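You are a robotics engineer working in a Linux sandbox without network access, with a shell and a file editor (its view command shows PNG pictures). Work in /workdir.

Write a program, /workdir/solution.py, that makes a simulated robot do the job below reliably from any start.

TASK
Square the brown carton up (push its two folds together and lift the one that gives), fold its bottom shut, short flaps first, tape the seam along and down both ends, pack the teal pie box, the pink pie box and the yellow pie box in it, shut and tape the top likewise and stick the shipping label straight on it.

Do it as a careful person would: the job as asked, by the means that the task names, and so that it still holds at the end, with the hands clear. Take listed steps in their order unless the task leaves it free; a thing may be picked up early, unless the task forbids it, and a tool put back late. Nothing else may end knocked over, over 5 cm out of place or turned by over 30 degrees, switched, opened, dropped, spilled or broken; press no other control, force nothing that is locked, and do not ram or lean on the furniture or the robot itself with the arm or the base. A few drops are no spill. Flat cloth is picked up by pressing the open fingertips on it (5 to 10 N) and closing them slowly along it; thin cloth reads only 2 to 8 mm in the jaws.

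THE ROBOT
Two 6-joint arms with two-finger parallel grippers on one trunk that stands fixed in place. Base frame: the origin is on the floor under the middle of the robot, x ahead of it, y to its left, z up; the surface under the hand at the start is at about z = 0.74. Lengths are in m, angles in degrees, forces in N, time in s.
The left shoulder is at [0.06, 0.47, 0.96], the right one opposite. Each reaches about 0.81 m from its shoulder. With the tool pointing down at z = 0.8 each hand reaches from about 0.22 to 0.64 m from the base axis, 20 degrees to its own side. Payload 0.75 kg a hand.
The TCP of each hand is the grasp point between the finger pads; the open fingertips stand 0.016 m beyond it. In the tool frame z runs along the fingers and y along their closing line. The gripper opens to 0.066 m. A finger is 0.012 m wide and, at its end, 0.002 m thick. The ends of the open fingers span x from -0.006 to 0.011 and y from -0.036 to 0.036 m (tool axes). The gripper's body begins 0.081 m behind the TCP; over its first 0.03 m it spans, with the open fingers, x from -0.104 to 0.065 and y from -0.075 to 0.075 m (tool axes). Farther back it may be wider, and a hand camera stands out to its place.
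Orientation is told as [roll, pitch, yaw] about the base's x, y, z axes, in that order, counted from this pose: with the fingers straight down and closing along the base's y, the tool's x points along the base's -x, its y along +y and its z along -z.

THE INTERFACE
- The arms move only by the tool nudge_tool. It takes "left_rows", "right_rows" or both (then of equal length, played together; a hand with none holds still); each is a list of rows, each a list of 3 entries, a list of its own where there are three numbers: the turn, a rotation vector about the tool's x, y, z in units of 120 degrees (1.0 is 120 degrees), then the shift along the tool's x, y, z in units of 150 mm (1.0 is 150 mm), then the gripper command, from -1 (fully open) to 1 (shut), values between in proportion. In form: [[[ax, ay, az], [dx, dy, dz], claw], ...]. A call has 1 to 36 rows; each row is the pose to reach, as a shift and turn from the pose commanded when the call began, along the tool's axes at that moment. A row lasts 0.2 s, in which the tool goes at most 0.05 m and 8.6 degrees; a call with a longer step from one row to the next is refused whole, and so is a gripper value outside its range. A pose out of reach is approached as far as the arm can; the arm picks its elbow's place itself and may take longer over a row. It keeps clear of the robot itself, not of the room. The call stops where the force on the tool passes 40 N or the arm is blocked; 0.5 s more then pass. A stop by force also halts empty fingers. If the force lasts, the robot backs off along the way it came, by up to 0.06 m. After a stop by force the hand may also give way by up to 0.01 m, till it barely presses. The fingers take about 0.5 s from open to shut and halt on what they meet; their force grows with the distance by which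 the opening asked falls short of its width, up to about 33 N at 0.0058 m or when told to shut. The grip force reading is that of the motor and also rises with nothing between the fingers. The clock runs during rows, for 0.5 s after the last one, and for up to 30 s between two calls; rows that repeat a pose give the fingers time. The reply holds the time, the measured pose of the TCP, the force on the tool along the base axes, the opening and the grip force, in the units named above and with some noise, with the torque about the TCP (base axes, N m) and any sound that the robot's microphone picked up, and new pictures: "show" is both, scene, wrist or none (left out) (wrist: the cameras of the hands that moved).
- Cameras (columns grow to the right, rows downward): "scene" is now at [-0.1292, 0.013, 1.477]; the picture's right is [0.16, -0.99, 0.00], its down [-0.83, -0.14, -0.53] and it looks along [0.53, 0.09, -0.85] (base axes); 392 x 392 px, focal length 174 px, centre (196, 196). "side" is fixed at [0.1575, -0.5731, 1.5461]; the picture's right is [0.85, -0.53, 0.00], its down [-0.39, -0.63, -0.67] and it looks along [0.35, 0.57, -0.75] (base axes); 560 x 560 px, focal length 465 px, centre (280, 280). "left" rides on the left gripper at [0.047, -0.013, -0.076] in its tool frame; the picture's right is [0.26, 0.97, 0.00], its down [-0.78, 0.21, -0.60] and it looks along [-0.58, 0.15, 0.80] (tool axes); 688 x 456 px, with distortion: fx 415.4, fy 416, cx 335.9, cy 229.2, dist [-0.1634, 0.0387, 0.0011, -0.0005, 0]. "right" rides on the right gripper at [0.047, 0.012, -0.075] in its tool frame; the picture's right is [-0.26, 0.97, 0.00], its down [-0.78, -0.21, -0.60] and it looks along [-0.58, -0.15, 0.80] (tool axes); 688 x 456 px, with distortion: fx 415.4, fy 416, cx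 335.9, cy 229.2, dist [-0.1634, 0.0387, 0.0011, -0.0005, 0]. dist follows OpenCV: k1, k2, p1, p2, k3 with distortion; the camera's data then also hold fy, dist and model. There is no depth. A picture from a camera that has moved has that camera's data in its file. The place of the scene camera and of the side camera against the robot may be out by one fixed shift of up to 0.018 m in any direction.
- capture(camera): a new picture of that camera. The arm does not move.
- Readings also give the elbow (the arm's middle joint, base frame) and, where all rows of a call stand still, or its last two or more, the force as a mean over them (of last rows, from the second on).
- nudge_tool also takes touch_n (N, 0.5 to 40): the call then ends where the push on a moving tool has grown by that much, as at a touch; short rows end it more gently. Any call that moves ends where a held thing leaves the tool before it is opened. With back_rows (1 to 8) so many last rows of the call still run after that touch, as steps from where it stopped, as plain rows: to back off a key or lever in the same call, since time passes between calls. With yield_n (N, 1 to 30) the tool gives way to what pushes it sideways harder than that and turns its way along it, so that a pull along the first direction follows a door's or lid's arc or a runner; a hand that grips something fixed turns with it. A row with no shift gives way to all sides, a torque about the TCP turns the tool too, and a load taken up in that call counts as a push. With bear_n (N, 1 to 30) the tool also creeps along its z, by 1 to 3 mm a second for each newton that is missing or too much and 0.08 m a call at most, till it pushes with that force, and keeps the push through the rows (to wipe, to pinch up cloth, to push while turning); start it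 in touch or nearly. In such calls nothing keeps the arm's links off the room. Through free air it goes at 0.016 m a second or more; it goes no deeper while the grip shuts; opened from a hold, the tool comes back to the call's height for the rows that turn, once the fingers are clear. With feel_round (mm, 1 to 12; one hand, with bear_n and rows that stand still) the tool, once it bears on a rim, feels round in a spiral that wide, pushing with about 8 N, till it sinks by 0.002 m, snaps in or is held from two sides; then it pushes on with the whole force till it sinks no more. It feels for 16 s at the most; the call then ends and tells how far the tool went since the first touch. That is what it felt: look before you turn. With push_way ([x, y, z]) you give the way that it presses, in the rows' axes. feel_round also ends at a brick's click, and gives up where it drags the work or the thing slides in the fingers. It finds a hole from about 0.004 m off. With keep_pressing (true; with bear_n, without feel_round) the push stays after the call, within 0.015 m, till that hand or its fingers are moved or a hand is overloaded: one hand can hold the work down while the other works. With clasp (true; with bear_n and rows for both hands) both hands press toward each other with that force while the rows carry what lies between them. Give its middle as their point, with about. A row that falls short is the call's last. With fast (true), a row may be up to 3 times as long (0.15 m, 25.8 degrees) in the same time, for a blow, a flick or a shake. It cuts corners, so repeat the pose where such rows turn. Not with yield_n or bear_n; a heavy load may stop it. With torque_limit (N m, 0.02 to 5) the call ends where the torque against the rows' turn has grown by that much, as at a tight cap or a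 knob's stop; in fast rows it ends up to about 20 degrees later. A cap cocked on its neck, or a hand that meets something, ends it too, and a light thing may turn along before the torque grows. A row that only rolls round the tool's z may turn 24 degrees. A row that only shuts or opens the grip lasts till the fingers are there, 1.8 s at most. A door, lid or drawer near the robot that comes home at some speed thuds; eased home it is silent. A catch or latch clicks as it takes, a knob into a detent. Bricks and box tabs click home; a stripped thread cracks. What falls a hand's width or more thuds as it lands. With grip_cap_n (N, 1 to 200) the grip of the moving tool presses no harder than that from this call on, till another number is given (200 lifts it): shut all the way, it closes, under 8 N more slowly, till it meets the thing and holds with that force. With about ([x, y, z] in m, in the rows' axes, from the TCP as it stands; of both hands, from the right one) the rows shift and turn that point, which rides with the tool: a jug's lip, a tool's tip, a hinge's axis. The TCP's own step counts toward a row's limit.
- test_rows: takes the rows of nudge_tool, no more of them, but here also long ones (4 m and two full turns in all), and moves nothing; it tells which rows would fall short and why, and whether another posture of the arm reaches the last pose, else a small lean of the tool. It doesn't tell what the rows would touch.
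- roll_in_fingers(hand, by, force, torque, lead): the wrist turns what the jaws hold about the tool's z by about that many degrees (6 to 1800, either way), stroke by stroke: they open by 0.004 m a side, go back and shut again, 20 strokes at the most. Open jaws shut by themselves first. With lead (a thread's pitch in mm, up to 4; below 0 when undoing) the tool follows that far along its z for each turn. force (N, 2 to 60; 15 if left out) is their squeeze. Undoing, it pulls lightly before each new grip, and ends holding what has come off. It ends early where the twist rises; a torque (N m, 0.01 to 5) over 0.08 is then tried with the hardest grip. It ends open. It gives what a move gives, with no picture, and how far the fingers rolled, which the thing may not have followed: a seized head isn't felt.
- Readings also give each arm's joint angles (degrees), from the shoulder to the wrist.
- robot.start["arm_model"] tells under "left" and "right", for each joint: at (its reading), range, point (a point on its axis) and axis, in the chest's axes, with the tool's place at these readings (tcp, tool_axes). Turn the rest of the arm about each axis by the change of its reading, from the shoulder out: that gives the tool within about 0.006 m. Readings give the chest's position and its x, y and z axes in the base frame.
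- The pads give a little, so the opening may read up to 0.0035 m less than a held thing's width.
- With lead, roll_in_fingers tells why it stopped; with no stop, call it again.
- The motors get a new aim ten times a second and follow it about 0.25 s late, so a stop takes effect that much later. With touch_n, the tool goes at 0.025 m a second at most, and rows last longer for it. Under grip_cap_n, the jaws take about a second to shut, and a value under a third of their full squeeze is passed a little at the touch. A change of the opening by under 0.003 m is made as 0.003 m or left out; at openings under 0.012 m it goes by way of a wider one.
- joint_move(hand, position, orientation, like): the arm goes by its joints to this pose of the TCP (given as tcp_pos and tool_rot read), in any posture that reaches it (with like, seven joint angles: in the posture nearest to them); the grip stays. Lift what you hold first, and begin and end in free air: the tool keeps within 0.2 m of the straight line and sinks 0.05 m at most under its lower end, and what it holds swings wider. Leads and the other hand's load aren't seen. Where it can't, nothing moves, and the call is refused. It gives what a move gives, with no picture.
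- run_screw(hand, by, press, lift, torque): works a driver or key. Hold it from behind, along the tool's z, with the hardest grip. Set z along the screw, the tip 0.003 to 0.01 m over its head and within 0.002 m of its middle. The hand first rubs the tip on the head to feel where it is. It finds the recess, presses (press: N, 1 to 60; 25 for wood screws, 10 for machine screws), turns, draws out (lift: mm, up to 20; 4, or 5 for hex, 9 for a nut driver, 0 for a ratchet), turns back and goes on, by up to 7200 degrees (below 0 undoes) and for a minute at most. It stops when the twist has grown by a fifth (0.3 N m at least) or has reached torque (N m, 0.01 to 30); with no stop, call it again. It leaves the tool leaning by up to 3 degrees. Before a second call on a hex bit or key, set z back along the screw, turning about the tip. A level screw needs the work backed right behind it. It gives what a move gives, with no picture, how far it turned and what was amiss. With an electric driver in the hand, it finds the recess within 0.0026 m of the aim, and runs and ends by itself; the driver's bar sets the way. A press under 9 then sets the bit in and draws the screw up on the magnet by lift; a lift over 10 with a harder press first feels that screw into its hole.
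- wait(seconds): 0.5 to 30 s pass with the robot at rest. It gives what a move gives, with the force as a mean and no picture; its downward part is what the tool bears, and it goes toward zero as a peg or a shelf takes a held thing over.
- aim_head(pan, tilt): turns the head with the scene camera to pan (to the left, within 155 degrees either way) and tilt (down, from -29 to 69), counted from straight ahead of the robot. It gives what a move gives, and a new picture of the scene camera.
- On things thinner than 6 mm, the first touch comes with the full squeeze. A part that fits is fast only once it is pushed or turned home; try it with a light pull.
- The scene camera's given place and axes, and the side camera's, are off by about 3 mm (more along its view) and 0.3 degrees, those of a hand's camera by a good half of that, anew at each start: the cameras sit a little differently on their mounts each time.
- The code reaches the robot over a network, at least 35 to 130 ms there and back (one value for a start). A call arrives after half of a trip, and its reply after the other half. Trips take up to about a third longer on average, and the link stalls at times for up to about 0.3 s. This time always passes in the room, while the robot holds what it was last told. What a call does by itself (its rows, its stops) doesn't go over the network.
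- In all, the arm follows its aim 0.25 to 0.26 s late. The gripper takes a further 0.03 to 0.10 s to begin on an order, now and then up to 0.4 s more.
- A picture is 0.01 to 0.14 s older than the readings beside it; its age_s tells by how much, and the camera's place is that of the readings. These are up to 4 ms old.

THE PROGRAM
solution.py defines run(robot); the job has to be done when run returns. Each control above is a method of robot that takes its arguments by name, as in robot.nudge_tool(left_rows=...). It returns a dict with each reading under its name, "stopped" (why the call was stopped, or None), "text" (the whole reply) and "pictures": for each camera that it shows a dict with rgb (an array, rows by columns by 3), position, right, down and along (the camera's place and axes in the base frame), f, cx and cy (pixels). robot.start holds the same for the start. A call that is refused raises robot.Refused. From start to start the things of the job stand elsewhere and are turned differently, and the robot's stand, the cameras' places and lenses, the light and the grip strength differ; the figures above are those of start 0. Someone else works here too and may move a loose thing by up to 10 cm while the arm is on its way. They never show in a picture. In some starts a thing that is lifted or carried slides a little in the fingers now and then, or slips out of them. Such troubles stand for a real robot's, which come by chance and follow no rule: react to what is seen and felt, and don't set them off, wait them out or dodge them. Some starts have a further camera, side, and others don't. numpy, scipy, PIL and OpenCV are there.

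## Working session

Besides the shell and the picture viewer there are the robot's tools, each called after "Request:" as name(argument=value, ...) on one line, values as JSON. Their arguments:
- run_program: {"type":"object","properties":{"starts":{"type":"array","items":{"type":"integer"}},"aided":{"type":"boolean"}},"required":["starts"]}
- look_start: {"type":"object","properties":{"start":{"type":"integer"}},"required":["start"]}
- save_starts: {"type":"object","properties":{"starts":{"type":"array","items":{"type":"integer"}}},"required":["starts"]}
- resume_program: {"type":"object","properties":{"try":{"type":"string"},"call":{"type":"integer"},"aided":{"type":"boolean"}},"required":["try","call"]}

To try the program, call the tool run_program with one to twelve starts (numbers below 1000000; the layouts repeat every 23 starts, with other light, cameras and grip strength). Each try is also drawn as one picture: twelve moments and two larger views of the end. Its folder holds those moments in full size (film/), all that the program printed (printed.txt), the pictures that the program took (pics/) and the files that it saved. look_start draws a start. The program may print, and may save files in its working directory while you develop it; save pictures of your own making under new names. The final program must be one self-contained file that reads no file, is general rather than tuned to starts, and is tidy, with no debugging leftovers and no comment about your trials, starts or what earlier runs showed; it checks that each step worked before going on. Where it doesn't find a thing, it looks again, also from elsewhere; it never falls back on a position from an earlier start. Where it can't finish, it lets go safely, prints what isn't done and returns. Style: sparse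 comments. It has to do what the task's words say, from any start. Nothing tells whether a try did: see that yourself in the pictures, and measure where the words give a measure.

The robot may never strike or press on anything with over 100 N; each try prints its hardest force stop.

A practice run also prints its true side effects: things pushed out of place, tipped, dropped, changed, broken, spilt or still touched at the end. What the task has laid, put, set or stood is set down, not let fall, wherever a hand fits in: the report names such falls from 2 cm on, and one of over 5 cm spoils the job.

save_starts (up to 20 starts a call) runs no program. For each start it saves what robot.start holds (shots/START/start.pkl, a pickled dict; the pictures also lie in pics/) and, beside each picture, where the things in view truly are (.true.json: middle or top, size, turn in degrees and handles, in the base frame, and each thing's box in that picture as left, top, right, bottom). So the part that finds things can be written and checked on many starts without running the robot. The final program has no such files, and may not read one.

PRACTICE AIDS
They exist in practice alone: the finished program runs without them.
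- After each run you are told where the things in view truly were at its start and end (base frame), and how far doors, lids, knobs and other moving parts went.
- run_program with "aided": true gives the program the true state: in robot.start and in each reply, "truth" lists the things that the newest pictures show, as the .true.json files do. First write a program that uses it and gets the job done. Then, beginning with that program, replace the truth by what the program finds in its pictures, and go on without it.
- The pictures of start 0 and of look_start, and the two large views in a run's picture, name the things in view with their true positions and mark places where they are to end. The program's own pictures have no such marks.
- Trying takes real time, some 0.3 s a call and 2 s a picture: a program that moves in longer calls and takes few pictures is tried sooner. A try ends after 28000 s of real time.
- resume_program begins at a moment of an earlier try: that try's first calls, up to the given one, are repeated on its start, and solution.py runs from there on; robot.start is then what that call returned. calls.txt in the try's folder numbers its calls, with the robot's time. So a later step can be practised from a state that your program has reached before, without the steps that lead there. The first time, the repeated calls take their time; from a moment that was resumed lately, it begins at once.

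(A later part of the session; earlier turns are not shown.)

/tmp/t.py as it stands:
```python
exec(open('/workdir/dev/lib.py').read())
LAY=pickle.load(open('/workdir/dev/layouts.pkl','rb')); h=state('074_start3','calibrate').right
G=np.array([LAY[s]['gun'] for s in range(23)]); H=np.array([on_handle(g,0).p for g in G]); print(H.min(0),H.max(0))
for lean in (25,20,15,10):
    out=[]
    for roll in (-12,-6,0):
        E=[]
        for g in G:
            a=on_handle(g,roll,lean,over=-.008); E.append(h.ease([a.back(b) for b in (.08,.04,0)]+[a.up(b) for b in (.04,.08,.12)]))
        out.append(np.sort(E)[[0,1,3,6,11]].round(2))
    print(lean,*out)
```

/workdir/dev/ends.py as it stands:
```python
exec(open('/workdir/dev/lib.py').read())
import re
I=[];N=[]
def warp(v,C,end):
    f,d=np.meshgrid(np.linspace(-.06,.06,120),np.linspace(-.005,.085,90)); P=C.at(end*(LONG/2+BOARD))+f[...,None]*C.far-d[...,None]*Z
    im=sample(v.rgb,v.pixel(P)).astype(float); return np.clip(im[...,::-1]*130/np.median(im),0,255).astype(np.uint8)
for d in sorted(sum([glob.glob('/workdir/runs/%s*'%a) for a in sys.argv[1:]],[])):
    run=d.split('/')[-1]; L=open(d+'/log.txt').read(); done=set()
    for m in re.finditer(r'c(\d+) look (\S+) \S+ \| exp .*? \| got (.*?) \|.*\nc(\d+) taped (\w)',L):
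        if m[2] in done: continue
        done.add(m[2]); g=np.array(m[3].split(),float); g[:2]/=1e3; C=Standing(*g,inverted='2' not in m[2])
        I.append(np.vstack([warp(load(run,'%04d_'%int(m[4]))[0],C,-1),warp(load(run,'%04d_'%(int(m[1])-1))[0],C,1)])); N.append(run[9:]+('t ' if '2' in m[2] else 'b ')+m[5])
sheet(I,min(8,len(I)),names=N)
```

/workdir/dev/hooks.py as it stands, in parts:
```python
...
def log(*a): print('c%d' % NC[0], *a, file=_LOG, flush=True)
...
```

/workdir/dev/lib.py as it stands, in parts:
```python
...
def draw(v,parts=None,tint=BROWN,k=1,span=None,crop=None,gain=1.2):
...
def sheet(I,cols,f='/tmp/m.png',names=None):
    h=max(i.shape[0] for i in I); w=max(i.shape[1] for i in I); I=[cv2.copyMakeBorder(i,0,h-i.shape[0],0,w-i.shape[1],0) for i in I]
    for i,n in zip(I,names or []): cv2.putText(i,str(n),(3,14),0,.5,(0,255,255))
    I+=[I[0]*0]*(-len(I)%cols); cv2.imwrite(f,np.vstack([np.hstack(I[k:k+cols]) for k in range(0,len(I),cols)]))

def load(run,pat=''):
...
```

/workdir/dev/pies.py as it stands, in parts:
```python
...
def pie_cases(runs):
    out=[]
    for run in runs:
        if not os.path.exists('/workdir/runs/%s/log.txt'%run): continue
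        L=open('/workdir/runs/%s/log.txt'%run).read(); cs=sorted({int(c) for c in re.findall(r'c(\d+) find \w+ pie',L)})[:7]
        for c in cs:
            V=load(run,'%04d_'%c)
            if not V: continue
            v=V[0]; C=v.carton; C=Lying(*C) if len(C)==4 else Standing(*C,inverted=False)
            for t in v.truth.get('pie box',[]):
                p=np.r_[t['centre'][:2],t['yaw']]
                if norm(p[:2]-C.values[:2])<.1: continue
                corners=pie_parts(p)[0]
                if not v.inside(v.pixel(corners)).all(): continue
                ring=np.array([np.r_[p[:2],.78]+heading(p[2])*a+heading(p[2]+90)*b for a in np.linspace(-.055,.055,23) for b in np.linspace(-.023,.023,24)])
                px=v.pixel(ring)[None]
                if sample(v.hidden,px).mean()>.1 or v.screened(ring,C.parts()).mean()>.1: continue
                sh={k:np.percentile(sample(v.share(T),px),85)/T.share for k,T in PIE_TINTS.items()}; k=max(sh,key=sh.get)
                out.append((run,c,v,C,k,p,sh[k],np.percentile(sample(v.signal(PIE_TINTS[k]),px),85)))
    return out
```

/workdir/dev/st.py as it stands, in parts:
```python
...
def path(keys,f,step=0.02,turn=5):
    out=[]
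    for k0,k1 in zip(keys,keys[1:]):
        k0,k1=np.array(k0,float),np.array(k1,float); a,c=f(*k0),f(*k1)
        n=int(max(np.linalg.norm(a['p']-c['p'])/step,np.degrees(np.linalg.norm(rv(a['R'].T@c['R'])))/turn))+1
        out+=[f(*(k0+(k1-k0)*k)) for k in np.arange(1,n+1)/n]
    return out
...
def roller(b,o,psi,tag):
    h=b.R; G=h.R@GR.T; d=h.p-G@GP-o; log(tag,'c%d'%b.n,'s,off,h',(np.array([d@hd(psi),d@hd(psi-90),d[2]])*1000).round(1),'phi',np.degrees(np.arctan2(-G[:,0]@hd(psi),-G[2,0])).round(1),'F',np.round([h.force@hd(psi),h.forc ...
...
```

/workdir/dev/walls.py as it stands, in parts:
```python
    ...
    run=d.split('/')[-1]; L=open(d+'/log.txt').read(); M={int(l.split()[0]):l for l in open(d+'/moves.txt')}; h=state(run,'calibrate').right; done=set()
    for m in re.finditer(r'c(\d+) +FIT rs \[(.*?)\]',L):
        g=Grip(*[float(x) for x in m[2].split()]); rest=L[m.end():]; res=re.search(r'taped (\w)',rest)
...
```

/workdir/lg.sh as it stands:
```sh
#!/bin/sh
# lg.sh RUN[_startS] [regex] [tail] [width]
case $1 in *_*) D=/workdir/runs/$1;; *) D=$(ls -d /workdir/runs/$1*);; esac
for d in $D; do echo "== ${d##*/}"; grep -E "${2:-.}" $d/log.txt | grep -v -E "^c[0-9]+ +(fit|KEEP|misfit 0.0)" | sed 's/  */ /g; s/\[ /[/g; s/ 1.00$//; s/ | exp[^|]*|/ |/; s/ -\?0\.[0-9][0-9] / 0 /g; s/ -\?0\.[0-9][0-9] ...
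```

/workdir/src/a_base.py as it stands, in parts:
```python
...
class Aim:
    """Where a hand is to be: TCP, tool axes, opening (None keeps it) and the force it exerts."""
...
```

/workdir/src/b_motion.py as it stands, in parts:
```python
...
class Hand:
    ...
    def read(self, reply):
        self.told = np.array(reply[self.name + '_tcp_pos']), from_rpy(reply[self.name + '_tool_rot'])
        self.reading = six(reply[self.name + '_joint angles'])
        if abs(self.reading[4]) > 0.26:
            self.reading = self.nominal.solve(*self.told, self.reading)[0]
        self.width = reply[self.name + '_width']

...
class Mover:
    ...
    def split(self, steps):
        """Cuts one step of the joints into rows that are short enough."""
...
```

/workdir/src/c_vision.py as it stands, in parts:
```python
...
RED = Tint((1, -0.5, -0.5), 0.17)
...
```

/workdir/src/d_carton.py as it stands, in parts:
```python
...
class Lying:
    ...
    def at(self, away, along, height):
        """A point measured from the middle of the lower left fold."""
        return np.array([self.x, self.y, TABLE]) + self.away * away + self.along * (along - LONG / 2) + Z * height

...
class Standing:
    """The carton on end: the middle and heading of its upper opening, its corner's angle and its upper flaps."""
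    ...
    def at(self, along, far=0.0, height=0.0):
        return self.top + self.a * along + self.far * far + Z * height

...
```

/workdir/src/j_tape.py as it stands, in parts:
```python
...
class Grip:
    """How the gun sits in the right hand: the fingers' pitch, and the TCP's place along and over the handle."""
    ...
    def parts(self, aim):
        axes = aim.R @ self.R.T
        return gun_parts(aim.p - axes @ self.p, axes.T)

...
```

```bash
cd /workdir && python3 dev/ends.py 081; cat src/j_tape.py
```

```text
# ---------------------------------------------------------------- taping

ROLLER = 0.012


class Grip:
    """How the gun sits in the right hand: the fingers' pitch, and the TCP's place along and over the handle."""

    def __init__(self, pitch=48, along=-0.184, over=-0.009):
        self.values = pitch, along, over
        self.R, self.p = from_rpy((0, -pitch, 0)) @ about(Z, 180), np.array([along, 0.033, over])

    def parts(self, aim):
        axes = aim.R @ self.R.T
        return gun_parts(aim.p - axes @ self.p, axes.T)

    def load(self, hand):
        outline = np.concatenate([*gun_parts(ZERO, np.eye(3)), box((-ROLLER, ROLLER), (-ROLLER, 0.03), (-0.026, 0.026))])
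        hand.carry(4.5, (outline - self.p) @ self.R, ([-0.13, 0.045, 0] - self.p) @ self.R, -self.p @ self.R)

    def rolling(self, carton, along, height, lean, F=ZERO):
        """The roller's middle over the seam, with the handle leaning ahead."""
        forward, ahead = -Z * cos(lean) - carton.a * sin(lean), carton.a * cos(lean) - Z * sin(lean)
        axes = np.column_stack([forward, -ahead, -carton.far])
        return Aim(carton.at(along, 0, height) + axes @ self.p, axes @ self.R, 0, F)


def on_handle(gun, roll, lean, along=-0.183, over=-0.007):
    axes = about(Z, gun[2])
    R = axes @ about(X, roll) @ from_rpy((0, -lean, 0)) @ about(Z, 180)
    return Aim(np.r_[gun[:2], GUN_LEVEL] + axes @ [along, 0.033, over], R, 0.04)


def handle_tilts(bot, gun):
    """The fingers' tilts across and along the handle that keep the wrist off its limits and its straight posture."""
    def merit(tilts):
        aim = on_handle(gun, *tilts)
        ease = bot.right.ease([aim.back(by) for by in (0.08, 0.04, 0)] + [aim.up(by) for by in (0.04, 0.08, 0.12)])
        return min(ease, 0.46) - 0.003 * tilts[0] + 0.004 * tilts[1]

    return max(((roll, lean) for roll in (-12, -6, 0, 6, 12) for lean in (25, 20, 15, 10)), key=merit)


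def holds_gun(bot):
    return bot.right.w == 0 and 0.017 < bot.right.width < 0.032


def take_gun(bot):
    """Lifts the gun with a grip that lets its nose swing down, which keeps the wrist bent while taping."""
    for _ in range(3):
        find_gun(bot)
        tilts = handle_tilts(bot, bot.gun)
        aim = on_handle(bot.gun, *tilts)
        bot.travel('right', aim.back(0.1).opened(0.066), [aim.back(0.05), aim, aim.up(0.04), aim.up(0.08), aim.up(0.12)])
        closer = fit(lying_gun, bot.gun, (0.006, 0.006, 2), [bot.view('right')], BROWN, (0.012, 0.006, 0.003))
        if closer.match > 0.4:
            bot.gun = closer.values
            break
    else:
        raise Trouble('the tape gun was not seen from close by')
    aim = on_handle(bot.gun, *tilts)
    bot.go(right=aim.back(0.05))
    bot.go(step=0.015, hold=1, right=aim)
    bot.settle('right', within=0.002)
    bot.grip('right', 0, 4, grip_cap_n=19)
    need(holds_gun(bot), 'the fingers missed the handle of the tape gun')
    if bot.gun_home is None:
        bot.gun_home = bot.gun
    del bot.things['gun']
    Grip().load(bot.right)
    bot.go(step=0.012, hold=4, right=bot.right.aim.up(0.12))
    bot.grip('right', 0, 2, grip_cap_n=200)


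def measure_grip(bot):
    """The cameras tell where the gun has come to rest in the fingers."""
    views = [bot.view('right'), bot.view('scene')]
    views[0].hidden *= 0
    found = fit(lambda values: Grip(*values).parts(bot.right.now), Grip().values, (8, 0.008, 0.006), views, RED,
                (0.03, 0.015, 0.008, 0.004, 0.002))
    need(found.match > 0.35 and 30 < found.values[0] < 66, 'the tape gun sits badly in the fingers')
    return Grip(*found.values)


def return_gun(bot, grip=Grip()):
    """Lays the gun where it was taken from; it comes down nose first and levels itself in the fingers."""
    hand, home = bot.right, bot.gun_home
    if not holds_gun(bot):
        return bot.release('right')
    roll, lean = handle_tilts(bot, home)
    aim = on_handle(home, roll, lean + 3, *grip.values[1:]).opened(0)
    bot.travel('right', aim.up(0.13), [aim.up(0.08), aim.up(0.04), aim, aim.back(0.04), aim.back(0.08)])
    bot.go(step=0.02, right=aim.up(0.1))
    hand.weight = 2
    bot.go(step=0.008, right=aim.up(0.02))
    hand.carry()
    bot.go(step=0.005, hold=1, right=aim.up(0.003))
    bot.grip('right', 0.04)
    bot.go(right=hand.aim.back(0.08))
    bot.gun, bot.gun_home, bot.things['gun'] = home, None, gun_blocks(home)


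def fetch_gun(bot, tries=3):
    """Brings the gun over the carton while the left hand stays where it is; returns how it sits in the fingers."""
    course = [Grip().rolling(bot.carton, *key)
              for key in ((-0.14, 0.035, -5), (-0.12, -0.05, -15), (0, 0.015, 10), (0.12, -0.05, 60))]
    holding = bot.left.aim
    try:
        take_gun(bot)
        bot.travel('right', course[0], course)
        bot.settle('right', limit=0.03)
        return measure_grip(bot)
    except Trouble as trouble:
        return_gun(bot)
        need(tries > 1, str(trouble))
        bot.go(left=holding)
        return fetch_gun(bot, tries - 1)


def steadying(carton, down=0.0):
    return tip(carton.at(0.03, 0.058, 0.005), leaning(48, carton.yaw + 102, True), 0.05, -down * Z)


def run_tape(bot, grip):
    """Rolls up one end, along the seam and down the other end; the corners are rounded in the air."""
    carton = bot.carton
    wall, top = LONG / 2 + BOARD + ROLLER, BOARD / 2 + ROLLER
    roller = partial(grip.rolling, carton)

    def roll_end(end, start, stop, lean):
        """The gun twists in the fingers as it is pressed on; the wrist makes up for that."""
        force, inward = -3.8 * end * carton.a, 0.0

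        def pressing(height):
            aim = roller(end * wall, height, lean, force)
            lever = np.cross(aim.R[:, 2], aim.R @ bot.right.point) @ unit(force)
            twist = np.clip(0.7 * inward / lever, -0.2, 0.2)
            return replace(aim, R=aim.R @ spin(twist)).moved(unit(force) * (inward - twist * lever))

        bot.go(step=0.015, right=roller(end * (wall + 0.014), start, lean))
        bot.settle('right', limit=0.03)
        holding = bot.left.aim
        bot.go(left=holding.pushing(holding.F - 0.5 * force))
        inward = bot.touch(0.008, right=pressing(start))[0] @ unit(force)
        bot.go(turn=3, hold=1, right=pressing(start))
        bot.go(step=0.005, hold=1, right=pressing(stop))
        bot.go(turn=3, hold=1, right=roller(end * (wall + 0.005), stop, lean), left=holding)

    bot.go(right=roller(-wall - 0.02, -0.01, -10))
    roll_end(-1, -0.064, -0.01, -15)
    bot.go(step=0.008, right=roller(-wall - 0.006, top + 0.014, -5))
    bot.go(step=0.008, right=roller(-0.097, top + 0.012, -5))
    bot.settle('right', limit=0.03)
    [down] = bot.touch(right=roller(-0.097, top, -5, -5 * Z))
    force = 0.4 * carton.a - 5.3 * Z
    bot.go(step=0.006, turn=3, right=roller(0, top, 10, force).moved(down))
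    bot.withdraw(0.015, left=0.015 * Z)
    bot.go(left=steadying(carton).up(0.03))
    bot.go(left=steadying(carton))
    bot.go(hold=1, left=steadying(carton, 8))
    bot.go(step=0.006, hold=1, right=roller(0.098, top, 10, force).moved(down))
    bot.go(right=roller(0.1, top + 0.008, 10).moved(down))
    bot.go(step=0.008, turn=5, right=roller(wall + 0.014, top + 0.006, 58).moved(down))
    roll_end(1, -0.015, -0.056, 62)
    away = [(0.005, -0.056, 62), (0.015, -0.056, 55), (0.03, -0.056, 40), (0.055, -0.04, 30), (0.07, 0, 25),
            (0.07, 0.04, 25), (0.04, 0.09, 20)]
    bot.follow(right=sweep_of(lambda out, *rest: roller(wall + out, *rest), away, 0.01, 3))
    bot.withdraw(0.03, left=0.02 * Z)
    bot.go(left=bot.left.aim.moved(0.06 * Z + 0.12 * heading(carton.yaw - 60)), right=roller(0.05, 0.13, 10))


def taped(bot):
    """Looks whether the tape holds the flaps and runs along the whole seam and down both ends."""
    views = look(bot, *HANDS)
    carton = bot.carton
    if not carton.shut:
        return False
    bot.face('right', carton.at(-LONG / 2, 0, -0.03), 0.25, 70, 32)
    views.append(bot.view('right'))
    spots = [(carton.at(along, 0, BOARD / 2), Z) for along in np.linspace(-0.093, 0.093, 19)]
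    spots += [(carton.at(end * (LONG / 2 + BOARD), 0, -down), end * carton.a)
              for end in (-1, 1) for down in (0.014, 0.028, 0.042)]
    return all(any(view.stripe(TAPE, *spot, carton.far) for view in views) for spot in spots)


def shut_and_tape(bot):
    if not bot.carton.shut:
        shut_long_flaps(bot)
    elif taped(bot):
        return
    else:
        hold_flaps(bot)
        look(bot, 'right')
    grip = fetch_gun(bot)
    grip.load(bot.right)
    try:
        still_there(bot)
        run_tape(bot, grip)
    finally:
        return_gun(bot, grip)
    need(taped(bot), 'the tape is not complete')
```

View /tmp/m.png

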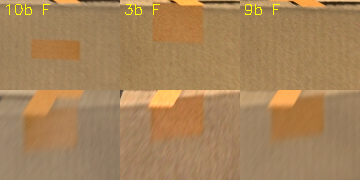

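```bash
cd /workdir; cat dev/ends.py; cat dev/t.py; ls runs/081_start3/v | head -80
```

```text
exec(open('/workdir/dev/lib.py').read())
import re
I=[];N=[]
def warp(v,C,end):
    f,d=np.meshgrid(np.linspace(-.06,.06,120),np.linspace(-.005,.085,90)); P=C.at(end*(LONG/2+BOARD))+f[...,None]*C.far-d[...,None]*Z
    im=sample(v.rgb,v.pixel(P)).astype(float); return np.clip(im[...,::-1]*130/np.median(im),0,255).astype(np.uint8)
for d in sorted(sum([glob.glob('/workdir/runs/%s*'%a) for a in sys.argv[1:]],[])):
    run=d.split('/')[-1]; L=open(d+'/log.txt').read(); done=set()
    for m in re.finditer(r'c(\d+) look (\S+) \S+ \| exp .*? \| got (.*?) \|.*\nc(\d+) taped (\w)',L):
        if m[2] in done: continue
        done.add(m[2]); g=np.array(m[3].split(),float); g[:2]/=1e3; C=Standing(*g,inverted='2' not in m[2])
        I.append(np.vstack([warp(load(run,'%04d_'%int(m[4]))[0],C,-1),warp(load(run,'%04d_'%(int(m[1])-1))[0],C,1)])); N.append(run[9:]+('t ' if '2' in m[2] else 'b ')+m[5])
sheet(I,min(8,len(I)),names=N)
_go = Mover.go
def go(s, *a, **k):
    _go(s, *a, **k); h = s.right
    if h.weight > 4 and 'right' in k and (norm(h.F[:2]) > 3 or k.get('step') == 0.015) and not DRY:
        s.snap('right'); s.snap('scene'); pickle.dump((h.now.p, h.now.R, h.aim.p, h.aim.R, h.width, s.carton.values), open('v/%04d.now' % NC[0], 'wb'))
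Mover.go = go
def run(robot): stages(Bot(Spy(robot)), last='shut_tape', troubles=1)
0006_calibrate_scene.pkl
0009_calibrate_left.pkl
0012_calibrate_left.pkl
0015_calibrate_left.pkl
0018_calibrate_left.pkl
0021_calibrate_left.pkl
0024_calibrate_left.pkl
0027_calibrate_left.pkl
0031_calibrate_right.pkl
0034_calibrate_right.pkl
0037_calibrate_right.pkl
0040_calibrate_right.pkl
0043_calibrate_right.pkl
0046_calibrate_right.pkl
0049_calibrate_right.pkl
0051_calibrate_scene.pkl
0053_find_things_right.pkl
0055_find_things_left.pkl
0057_find_things_left.pkl
0060_square_up_scene.pkl
0071_square_up_scene.pkl
0072_square_up_left.pkl
0073_square_up_right.pkl
0080_square_up_scene.pkl
0109_square_up_scene.pkl
0110_square_up_left.pkl
0111_square_up_right.pkl
0113_square_up_scene.pkl
0117_square_up_scene.pkl
0118_square_up_right.pkl
0136_square_up_scene.pkl
0137_square_up_left.pkl
0138_square_up_right.pkl
0142_turn_over_scene.pkl
0153_turn_over_scene.pkl
0154_turn_over_left.pkl
0155_turn_over_right.pkl
0157_bottom_shorts_scene.pkl
0180_bottom_shorts_scene.pkl
0181_bottom_shorts_left.pkl
0182_bottom_shorts_right.pkl
0184_bottom_shorts_scene.pkl
0201_bottom_shorts_scene.pkl
0202_bottom_shorts_left.pkl
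0203_bottom_shorts_right.pkl
0205_bring_to_work_scene.pkl
0214_bring_to_work_scene.pkl
0215_bring_to_work_left.pkl
0216_bring_to_work_right.pkl
0218_shut_tape_scene.pkl
0237_shut_tape_scene.pkl
0238_shut_tape_left.pkl
0252_shut_tape_scene.pkl
0253_shut_tape_right.pkl
0255_shut_tape_right.pkl
0257_shut_tape_right.pkl
0268_shut_tape_right.pkl
0269_shut_tape_scene.pkl
0270_shut_tape_scene.pkl
0273_shut_tape_right.pkl
0274.now
0274_shut_tape_scene.pkl
0280_shut_tape_right.pkl
0281.now
0281_shut_tape_scene.pkl
0283_shut_tape_right.pkl
0284.now
0284_shut_tape_scene.pkl
0286_shut_tape_right.pkl
0287.now
0287_shut_tape_scene.pkl
0305_shut_tape_right.pkl
0306.now
0306_shut_tape_scene.pkl
0310_shut_tape_right.pkl
0311.now
0311_shut_tape_scene.pkl
0313_shut_tape_right.pkl
0314.now
0314_shut_tape_scene.pkl
```

```bash
cd /workdir && ls src; wc -l src/*; cat dev/lib.py; grep -n "def gun_parts" -A22 src/*.py
```

```text
a_base.py
b_motion.py
c_vision.py
d_carton.py
e_things.py
f_bot.py
g_survey.py
h_square.py
i_fold.py
j_tape.py
k_pack.py
l_label.py
m_main.py
   203 src/a_base.py
   277 src/b_motion.py
   306 src/c_vision.py
    89 src/d_carton.py
    90 src/e_things.py
   125 src/f_bot.py
   211 src/g_survey.py
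   241 src/h_square.py
   231 src/i_fold.py
   203 src/j_tape.py
   228 src/k_pack.py
   103 src/l_label.py
    49 src/m_main.py
  2356 total
import sys,glob,pickle,os,time
sys.path.insert(0,'/workdir/dev'); from truths import truths
for _f in sorted(glob.glob('/workdir/src/*.py')): exec(compile(open(_f).read(),_f,'exec'))
np.set_printoptions(precision=4,suppress=True,linewidth=200)
def shot(s):
    st=pickle.load(open('/workdir/shots/%d/start.pkl'%s,'rb')); hs=[Hand(h,st) for h in HANDS]; v=View('scene',st['pictures']['scene'])
    sp=[h.spheres() for h in hs]; v.balance(table_white([v]),np.concatenate([a for a,_ in sp]),np.concatenate([r for _,r in sp])); return st,v
def draw(v,parts=None,tint=BROWN,k=1,span=None,crop=None,gain=1.2):
    im=np.clip(v.rgb[...,::-1]*gain,0,255).astype(np.uint8); im[v.hidden>0.5,0]=120
    im=cv2.resize(im,None,fx=k,fy=k,interpolation=cv2.INTER_CUBIC); P=lambda p:tuple(int(round(((c+0.5)*k-0.5)*16)) for c in p)
    if parts is not None and v.depth(np.concatenate(parts)).min()>0.02:
        sp,n=v.outline(parts)
        if len(sp):
            px=v.pixel(spot_points(np.concatenate(parts),sp)); m,g,o=v.edges(px,n,span or v.blur*1.5,tint)
            for a,b,c,d in zip(px,m,g,o):
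                cv2.circle(im,P(a),20,(0,255,0) if c else (0,0,255) if d else (255,255,0),-1,cv2.LINE_AA,4)
                if c: cv2.line(im,P(a),P(b),(255,0,255),1,cv2.LINE_AA,4)
    if crop is not None:
        c=v.pixel(crop[0]); x,y=int(c[0]*k),int(c[1]*k); w,h=crop[1]; im=cv2.copyMakeBorder(im,h,h,w,w,0)[y+h//2:y+h//2+h,x+w//2:x+w//2+w]
    return im
def sheet(I,cols,f='/tmp/m.png',names=None):
    h=max(i.shape[0] for i in I); w=max(i.shape[1] for i in I); I=[cv2.copyMakeBorder(i,0,h-i.shape[0],0,w-i.shape[1],0) for i in I]
    for i,n in zip(I,names or []): cv2.putText(i,str(n),(3,14),0,.5,(0,255,255))
    I+=[I[0]*0]*(-len(I)%cols); cv2.imwrite(f,np.vstack([np.hstack(I[k:k+cols]) for k in range(0,len(I),cols)]))

def load(run,pat=''):
    V=[]
    for f in sorted(glob.glob('/workdir/runs/%s/v/*%s*.pkl'%(run,pat))):
        d=pickle.load(open(f,'rb')); v=View.__new__(View); v.__dict__.update(d['view']); v.rgb=cv2.imdecode(v.rgb,1); v.hidden=np.zeros(v.rgb.shape[:2],np.float32); v.truth=d['truth']; v.file=os.path.basename(f); v.carton=d['carton']; v.white=d['white']
        if not hasattr(v,'arms'):
            b=state(run,'cal'); v.arms=[]
            if v.name in HANDS: h=b.hands[v.name]; h.reading=v.reading; b.place(v); v.arms=h.bodies()
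        if v.name in v.white: v.balance(v.white[v.name])
        if v.name=='scene' and os.path.exists('/workdir/runs/%s/calibrate.state'%run):
            e=state(run,'calibrate').edge; v.hidden[v.silhouette([box((e,e),(-1,1),(TABLE-.25,TABLE))])>0]=1
        V.append(v)
    return V
def unpack_state(o):
    if isinstance(o, tuple) and len(o) == 3 and isinstance(o[0], str) and o[0] == '@':
        c = globals()[o[1]]; x = c.__new__(c); x.__dict__.update(unpack_state(o[2])); return x
    if isinstance(o, dict): return {k: unpack_state(v) for k, v in o.items()}
    return o
def state(run,name):
    n,d=pickle.load(open('/workdir/runs/%s/%s.state'%(run,name),'rb')); bot=Bot.__new__(Bot); bot.__dict__.update(unpack_state(d)); bot.left,bot.right=bot.hands['left'],bot.hands['right']
    import copy
    for h in bot.hands.values():
        if not hasattr(h,'nominal'): h.arm.base=np.eye(3); h.nominal=copy.deepcopy(h.arm)
    return bot
def resid(v,parts,tint=BROWN,span=3):
    sp,n=v.outline(parts); px=v.pixel(spot_points(np.concatenate(parts),sp)); m,g,o=v.edges(px,n,span,tint); r=((m-px)*n).sum(1); return r[g],g.sum(),(g|o).sum()
src/e_things.py:11:def gun_parts(roller, axes):
src/e_things.py-12-    """Roll and handle. From the roller's middle the axes run forward, toward the roll and along the roller."""
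src/e_things.py-13-    ring = [(0.0545 * cos(a) - 0.1045, 0.0545 * sin(a) + 0.06, z) for a in range(0, 360, 20) for z in (-0.025, 0.024)]
src/e_things.py-14-    bar = [(u, 0.033 + w * s, z * t) for w, z in ((0.0114, 0.007), (0.009, 0.0118), (0.004, 0.014))
src/e_things.py-15-           for u in (-0.2945, -0.1645) for s in (-1, 1) for t in (-1, 1)]
src/e_things.py-16-    return [roller + np.array(points) @ np.array(axes) for points in (ring, bar)]
src/e_things.py-17-
src/e_things.py-18-
src/e_things.py-19-def lying_gun(values):
src/e_things.py-20-    return gun_parts(np.r_[values[:2], GUN_LEVEL], level(values[2]))
src/e_things.py-21-
src/e_things.py-22-
src/e_things.py-23-def pie_parts(values, bottom=-0.018):
src/e_things.py-24-    return [block(np.r_[values[:2], PIE_LEVEL], level(values[2]), (-0.059, 0.059), (-0.024, 0.024), (bottom, 0.018))]
src/e_things.py-25-
src/e_things.py-26-
src/e_things.py-27-def pie_lid(values):
src/e_things.py-28-    """A pie box is recognised by its lid, since its sides may lie in deep shade."""
src/e_things.py-29-    return pie_parts(values, 0.017)
src/e_things.py-30-
src/e_things.py-31-
src/e_things.py-32-def label_parts(values):
src/e_things.py-33-    """The label's white part, from the middle of its free edge."""
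```

```bash
cd /workdir && cat > /tmp/g1.py <<'E'
exec(open('/workdir/dev/lib.py').read())
I=[];N=[]
for run in ['081_start9','081_start3']:
    fs=sorted(glob.glob('/workdir/runs/%s/v/*.now'%run))
    for f in fs[:4]:
        n=int(os.path.basename(f)[:4]); p,R,ap,aR,w,cv=pickle.load(open(f,'rb'))
        v=load(run,'%04d_'%n)[0]; C=Standing(*cv,inverted=True)
        I.append(draw(v,None,k=4,crop=(C.at(-.13,0,.03),(420,460)))); N.append('%s %d w%.1f'%(run[9:],n,w*1e3))
sheet(I,4,names=N)
E
python3 /tmp/g1.py; ./lg.sh 081_start9 "" 75 190 | head -48
```

```text
== 081_start9
c6 find flat carton 425 -103 -103 m0.90 | err None
c51 find flat carton 425 -103 -103 m1.00 | err None
c51 FIT sslllllllrrrrrrr [0.4258 -0.1013 -103.2394 -0.0015 0.0027 -0.0002 0.0037 0.0003] sd m0.94 n 1934 3.1s
c53 find tape gun 652 -563 -13 m0.83 | err 0 -0 -0.27
c55 find teal pie box 447 112 -2 m0.88 | err 1 -1 0.42
c55 find pink pie box 446 192 -2 m0.81 | err -3 -0 0.23
c55 find yellow pie box 450 272 -2 m0.78 | err -1 -0 0.23
c57 find label 616 188 -29 m1.00 | err -2 1 -0.13
c62 touch {'l': 1.0, 'r': 2.2}
c72 look square_up s0.95 | got 481 -76 -90 2 | true 481 -75 -90 2
c81 touch {'l': 4.6, 'r': 1.7}
c110 look square_up s0.88 | got 485 -73 -91 61 | true 485 -73 -92 61
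c117 look square_up s0.90 | got 485 -144 -90 48 | true 486 -145 -90 48
c137 look square_up s0.82 | got 486 -143 -89 76 | true 486 -142 -89 76
c153 look turn_over s0.73 | got 408 -128 90 76 0 2 0 0 | true 410 -128 90 76 0 0 0 -0
c179 look bottom_shorts s0.78 | got 399 -136 90 87 0 2 64 0 | true 400 -136 90 87 0 0 64 -0
c202 look bottom_shorts s0.81,0.82 | got 400 -126 91 89 0 2 60 44 | true 401 -127 91 89 0 1 61 51
c217 look bring_to_work s0.79 | got 403 -120 149 87 0 2 58 50 | true 402 -119 149 88 0 1.00 60 51
c241 look shut_tape s0.79 | got 398 -123 149 88 90 0 89 89 | true 400 -124 149 87 90 -1.00 90 90
c255 look shut_tape s0.74 | got 400 -122 147 88 90 90 89 89 | true 399 -122 147 88 90 90 90 90
c257 find tape gun 653 -563 -13 m0.81 | err None
c259 FIT r [0.6519 -0.5611 -11.9922] sd [0.001 0.0011 0.1774] m0.54 n 32 0.0s
c270 FIT rs [49.8434 -0.189 -0.0091] sd [0.4202 0.0012 0.0007] m0.45 n 49 0.1s
c280 touch {'r': 17.0}
c293 TEXT ['heard: rip']
c293 touch {'r': -0.5}
c294 TEXT ['heard: rip, rip, rip']
c301 TEXT ['heard: rip, rip, rip']
c310 TEXT ['heard: rip']
c312 touch {'r': 11.3}
c313 TEXT ['heard: rip']
c320 TEXT ['heard: snap']
c335 look shut_tape s0.82 | got 407 -123 149 87 90 88 89 89 | true 406 -124 149 88 90 90 90 90
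c337 taped False
c337 TROUBLE shut_tape the tape is not complete [1974]
```

View /tmp/m.png

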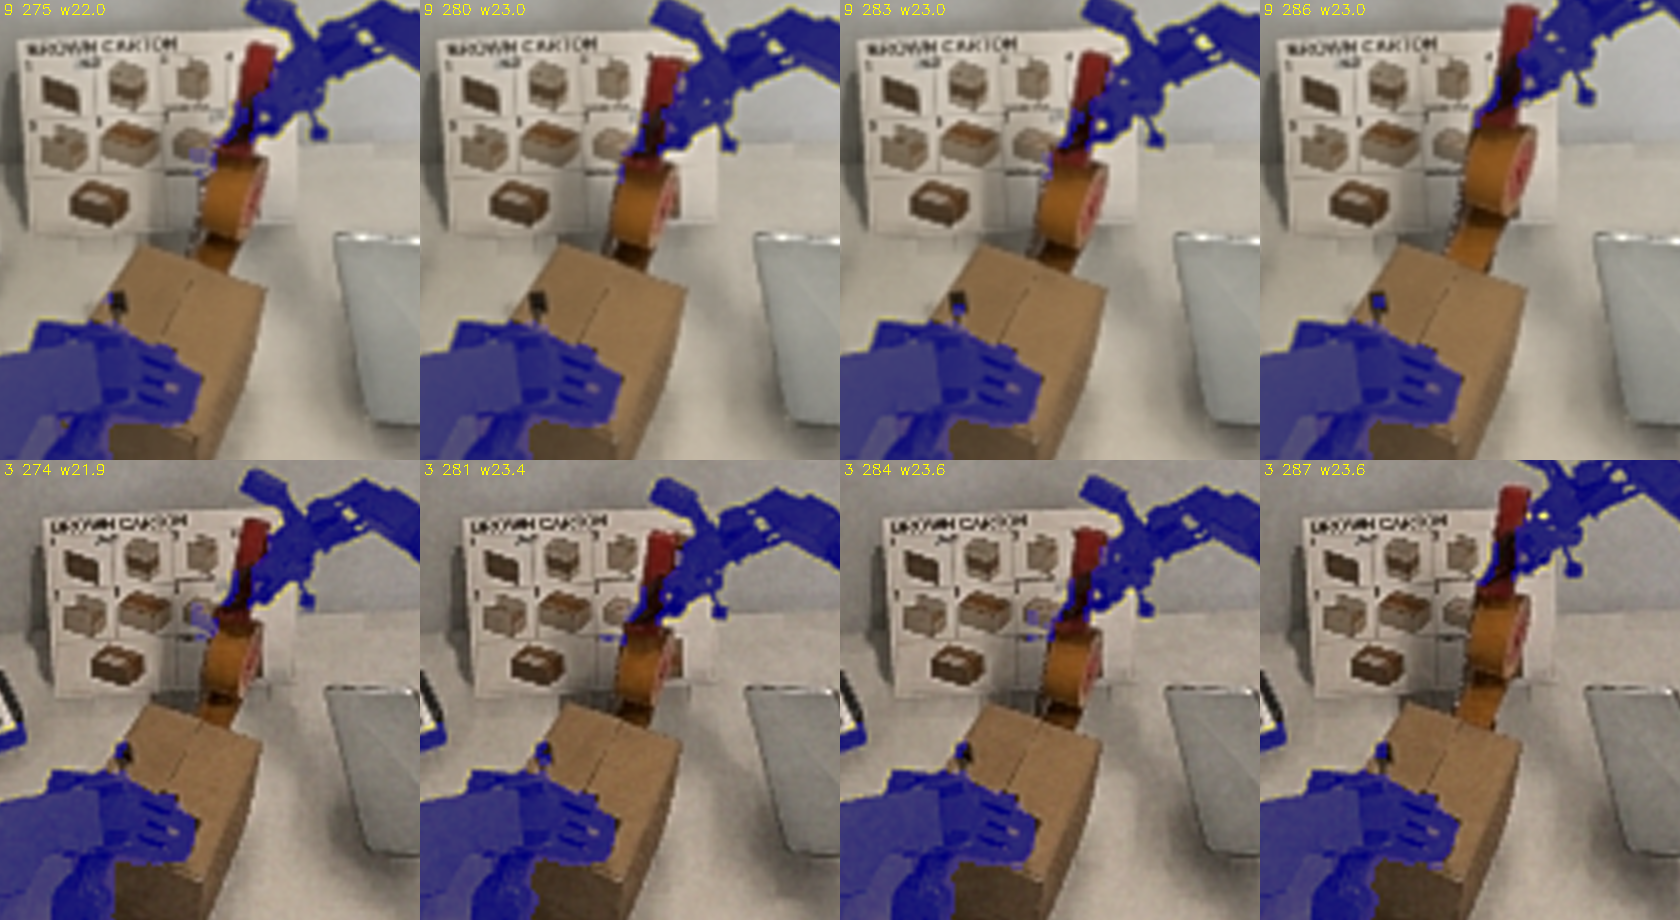

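```bash
cd /workdir && cat > /tmp/g2.py <<'E'
exec(open('/workdir/dev/lib.py').read())
import re
I=[];N=[]
for run in ['081_start9','081_start3','081_start10']:
    fs=sorted(glob.glob('/workdir/runs/%s/v/*.now'%run))
    g=[float(x) for x in re.findall(r'FIT rs \[(.*?)\]',open('/workdir/runs/%s/log.txt'%run).read())[0].split()]
    G=Grip(*g)
    for f in fs:
        n=int(os.path.basename(f)[:4]); p,R,ap,aR,w,cv=pickle.load(open(f,'rb'))
        s=load(run,'%04d_'%n)[0]; r=load(run,'%04d_'%(n-1))[0]; r.hidden*=0; C=Standing(*cv,inverted=True)
        tr=[t for t in (s.truth or []) if 'gun' in str(t.get('name',''))] if isinstance(s.truth,list) else s.truth
        axes=R@G.R.T; o=p-axes@G.p; loc=np.array([C.a,C.far,Z])@(o-C.at())
        print(run,n,'w %.1f'%(w*1e3),'roller(rigid)',(loc*1e3).round(1),'lean %.1f'%np.degrees(np.arctan2(-axes[:,0]@C.a,-axes[2,0])),'yaw %.1f'%np.degrees(np.arcsin(axes[:,2]@C.a)), 'roll %.1f'%np.degrees(np.arcsin(axes[2,2])), str(tr)[:200])
        if run!='081_start10' and len(I)<8 and fs.index(f) in (0,2,4,6): I.append(draw(r,G.parts(Aim(p,R)),RED,k=.6)); N.append('%s %d'%(run[9:],n))
sheet(I,4,names=N)
E
python3 /tmp/g2.py
```

```text
Traceback (most recent call last):
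  File "/tmp/g2.py", line 12, in <module>
    axes=R@G.R.T; o=p-axes@G.p; loc=np.array([C.a,C.far,Z])@(o-C.at())
                                                               ~~~~^^
TypeError: Standing.at() missing 1 required positional argument: 'along'
```

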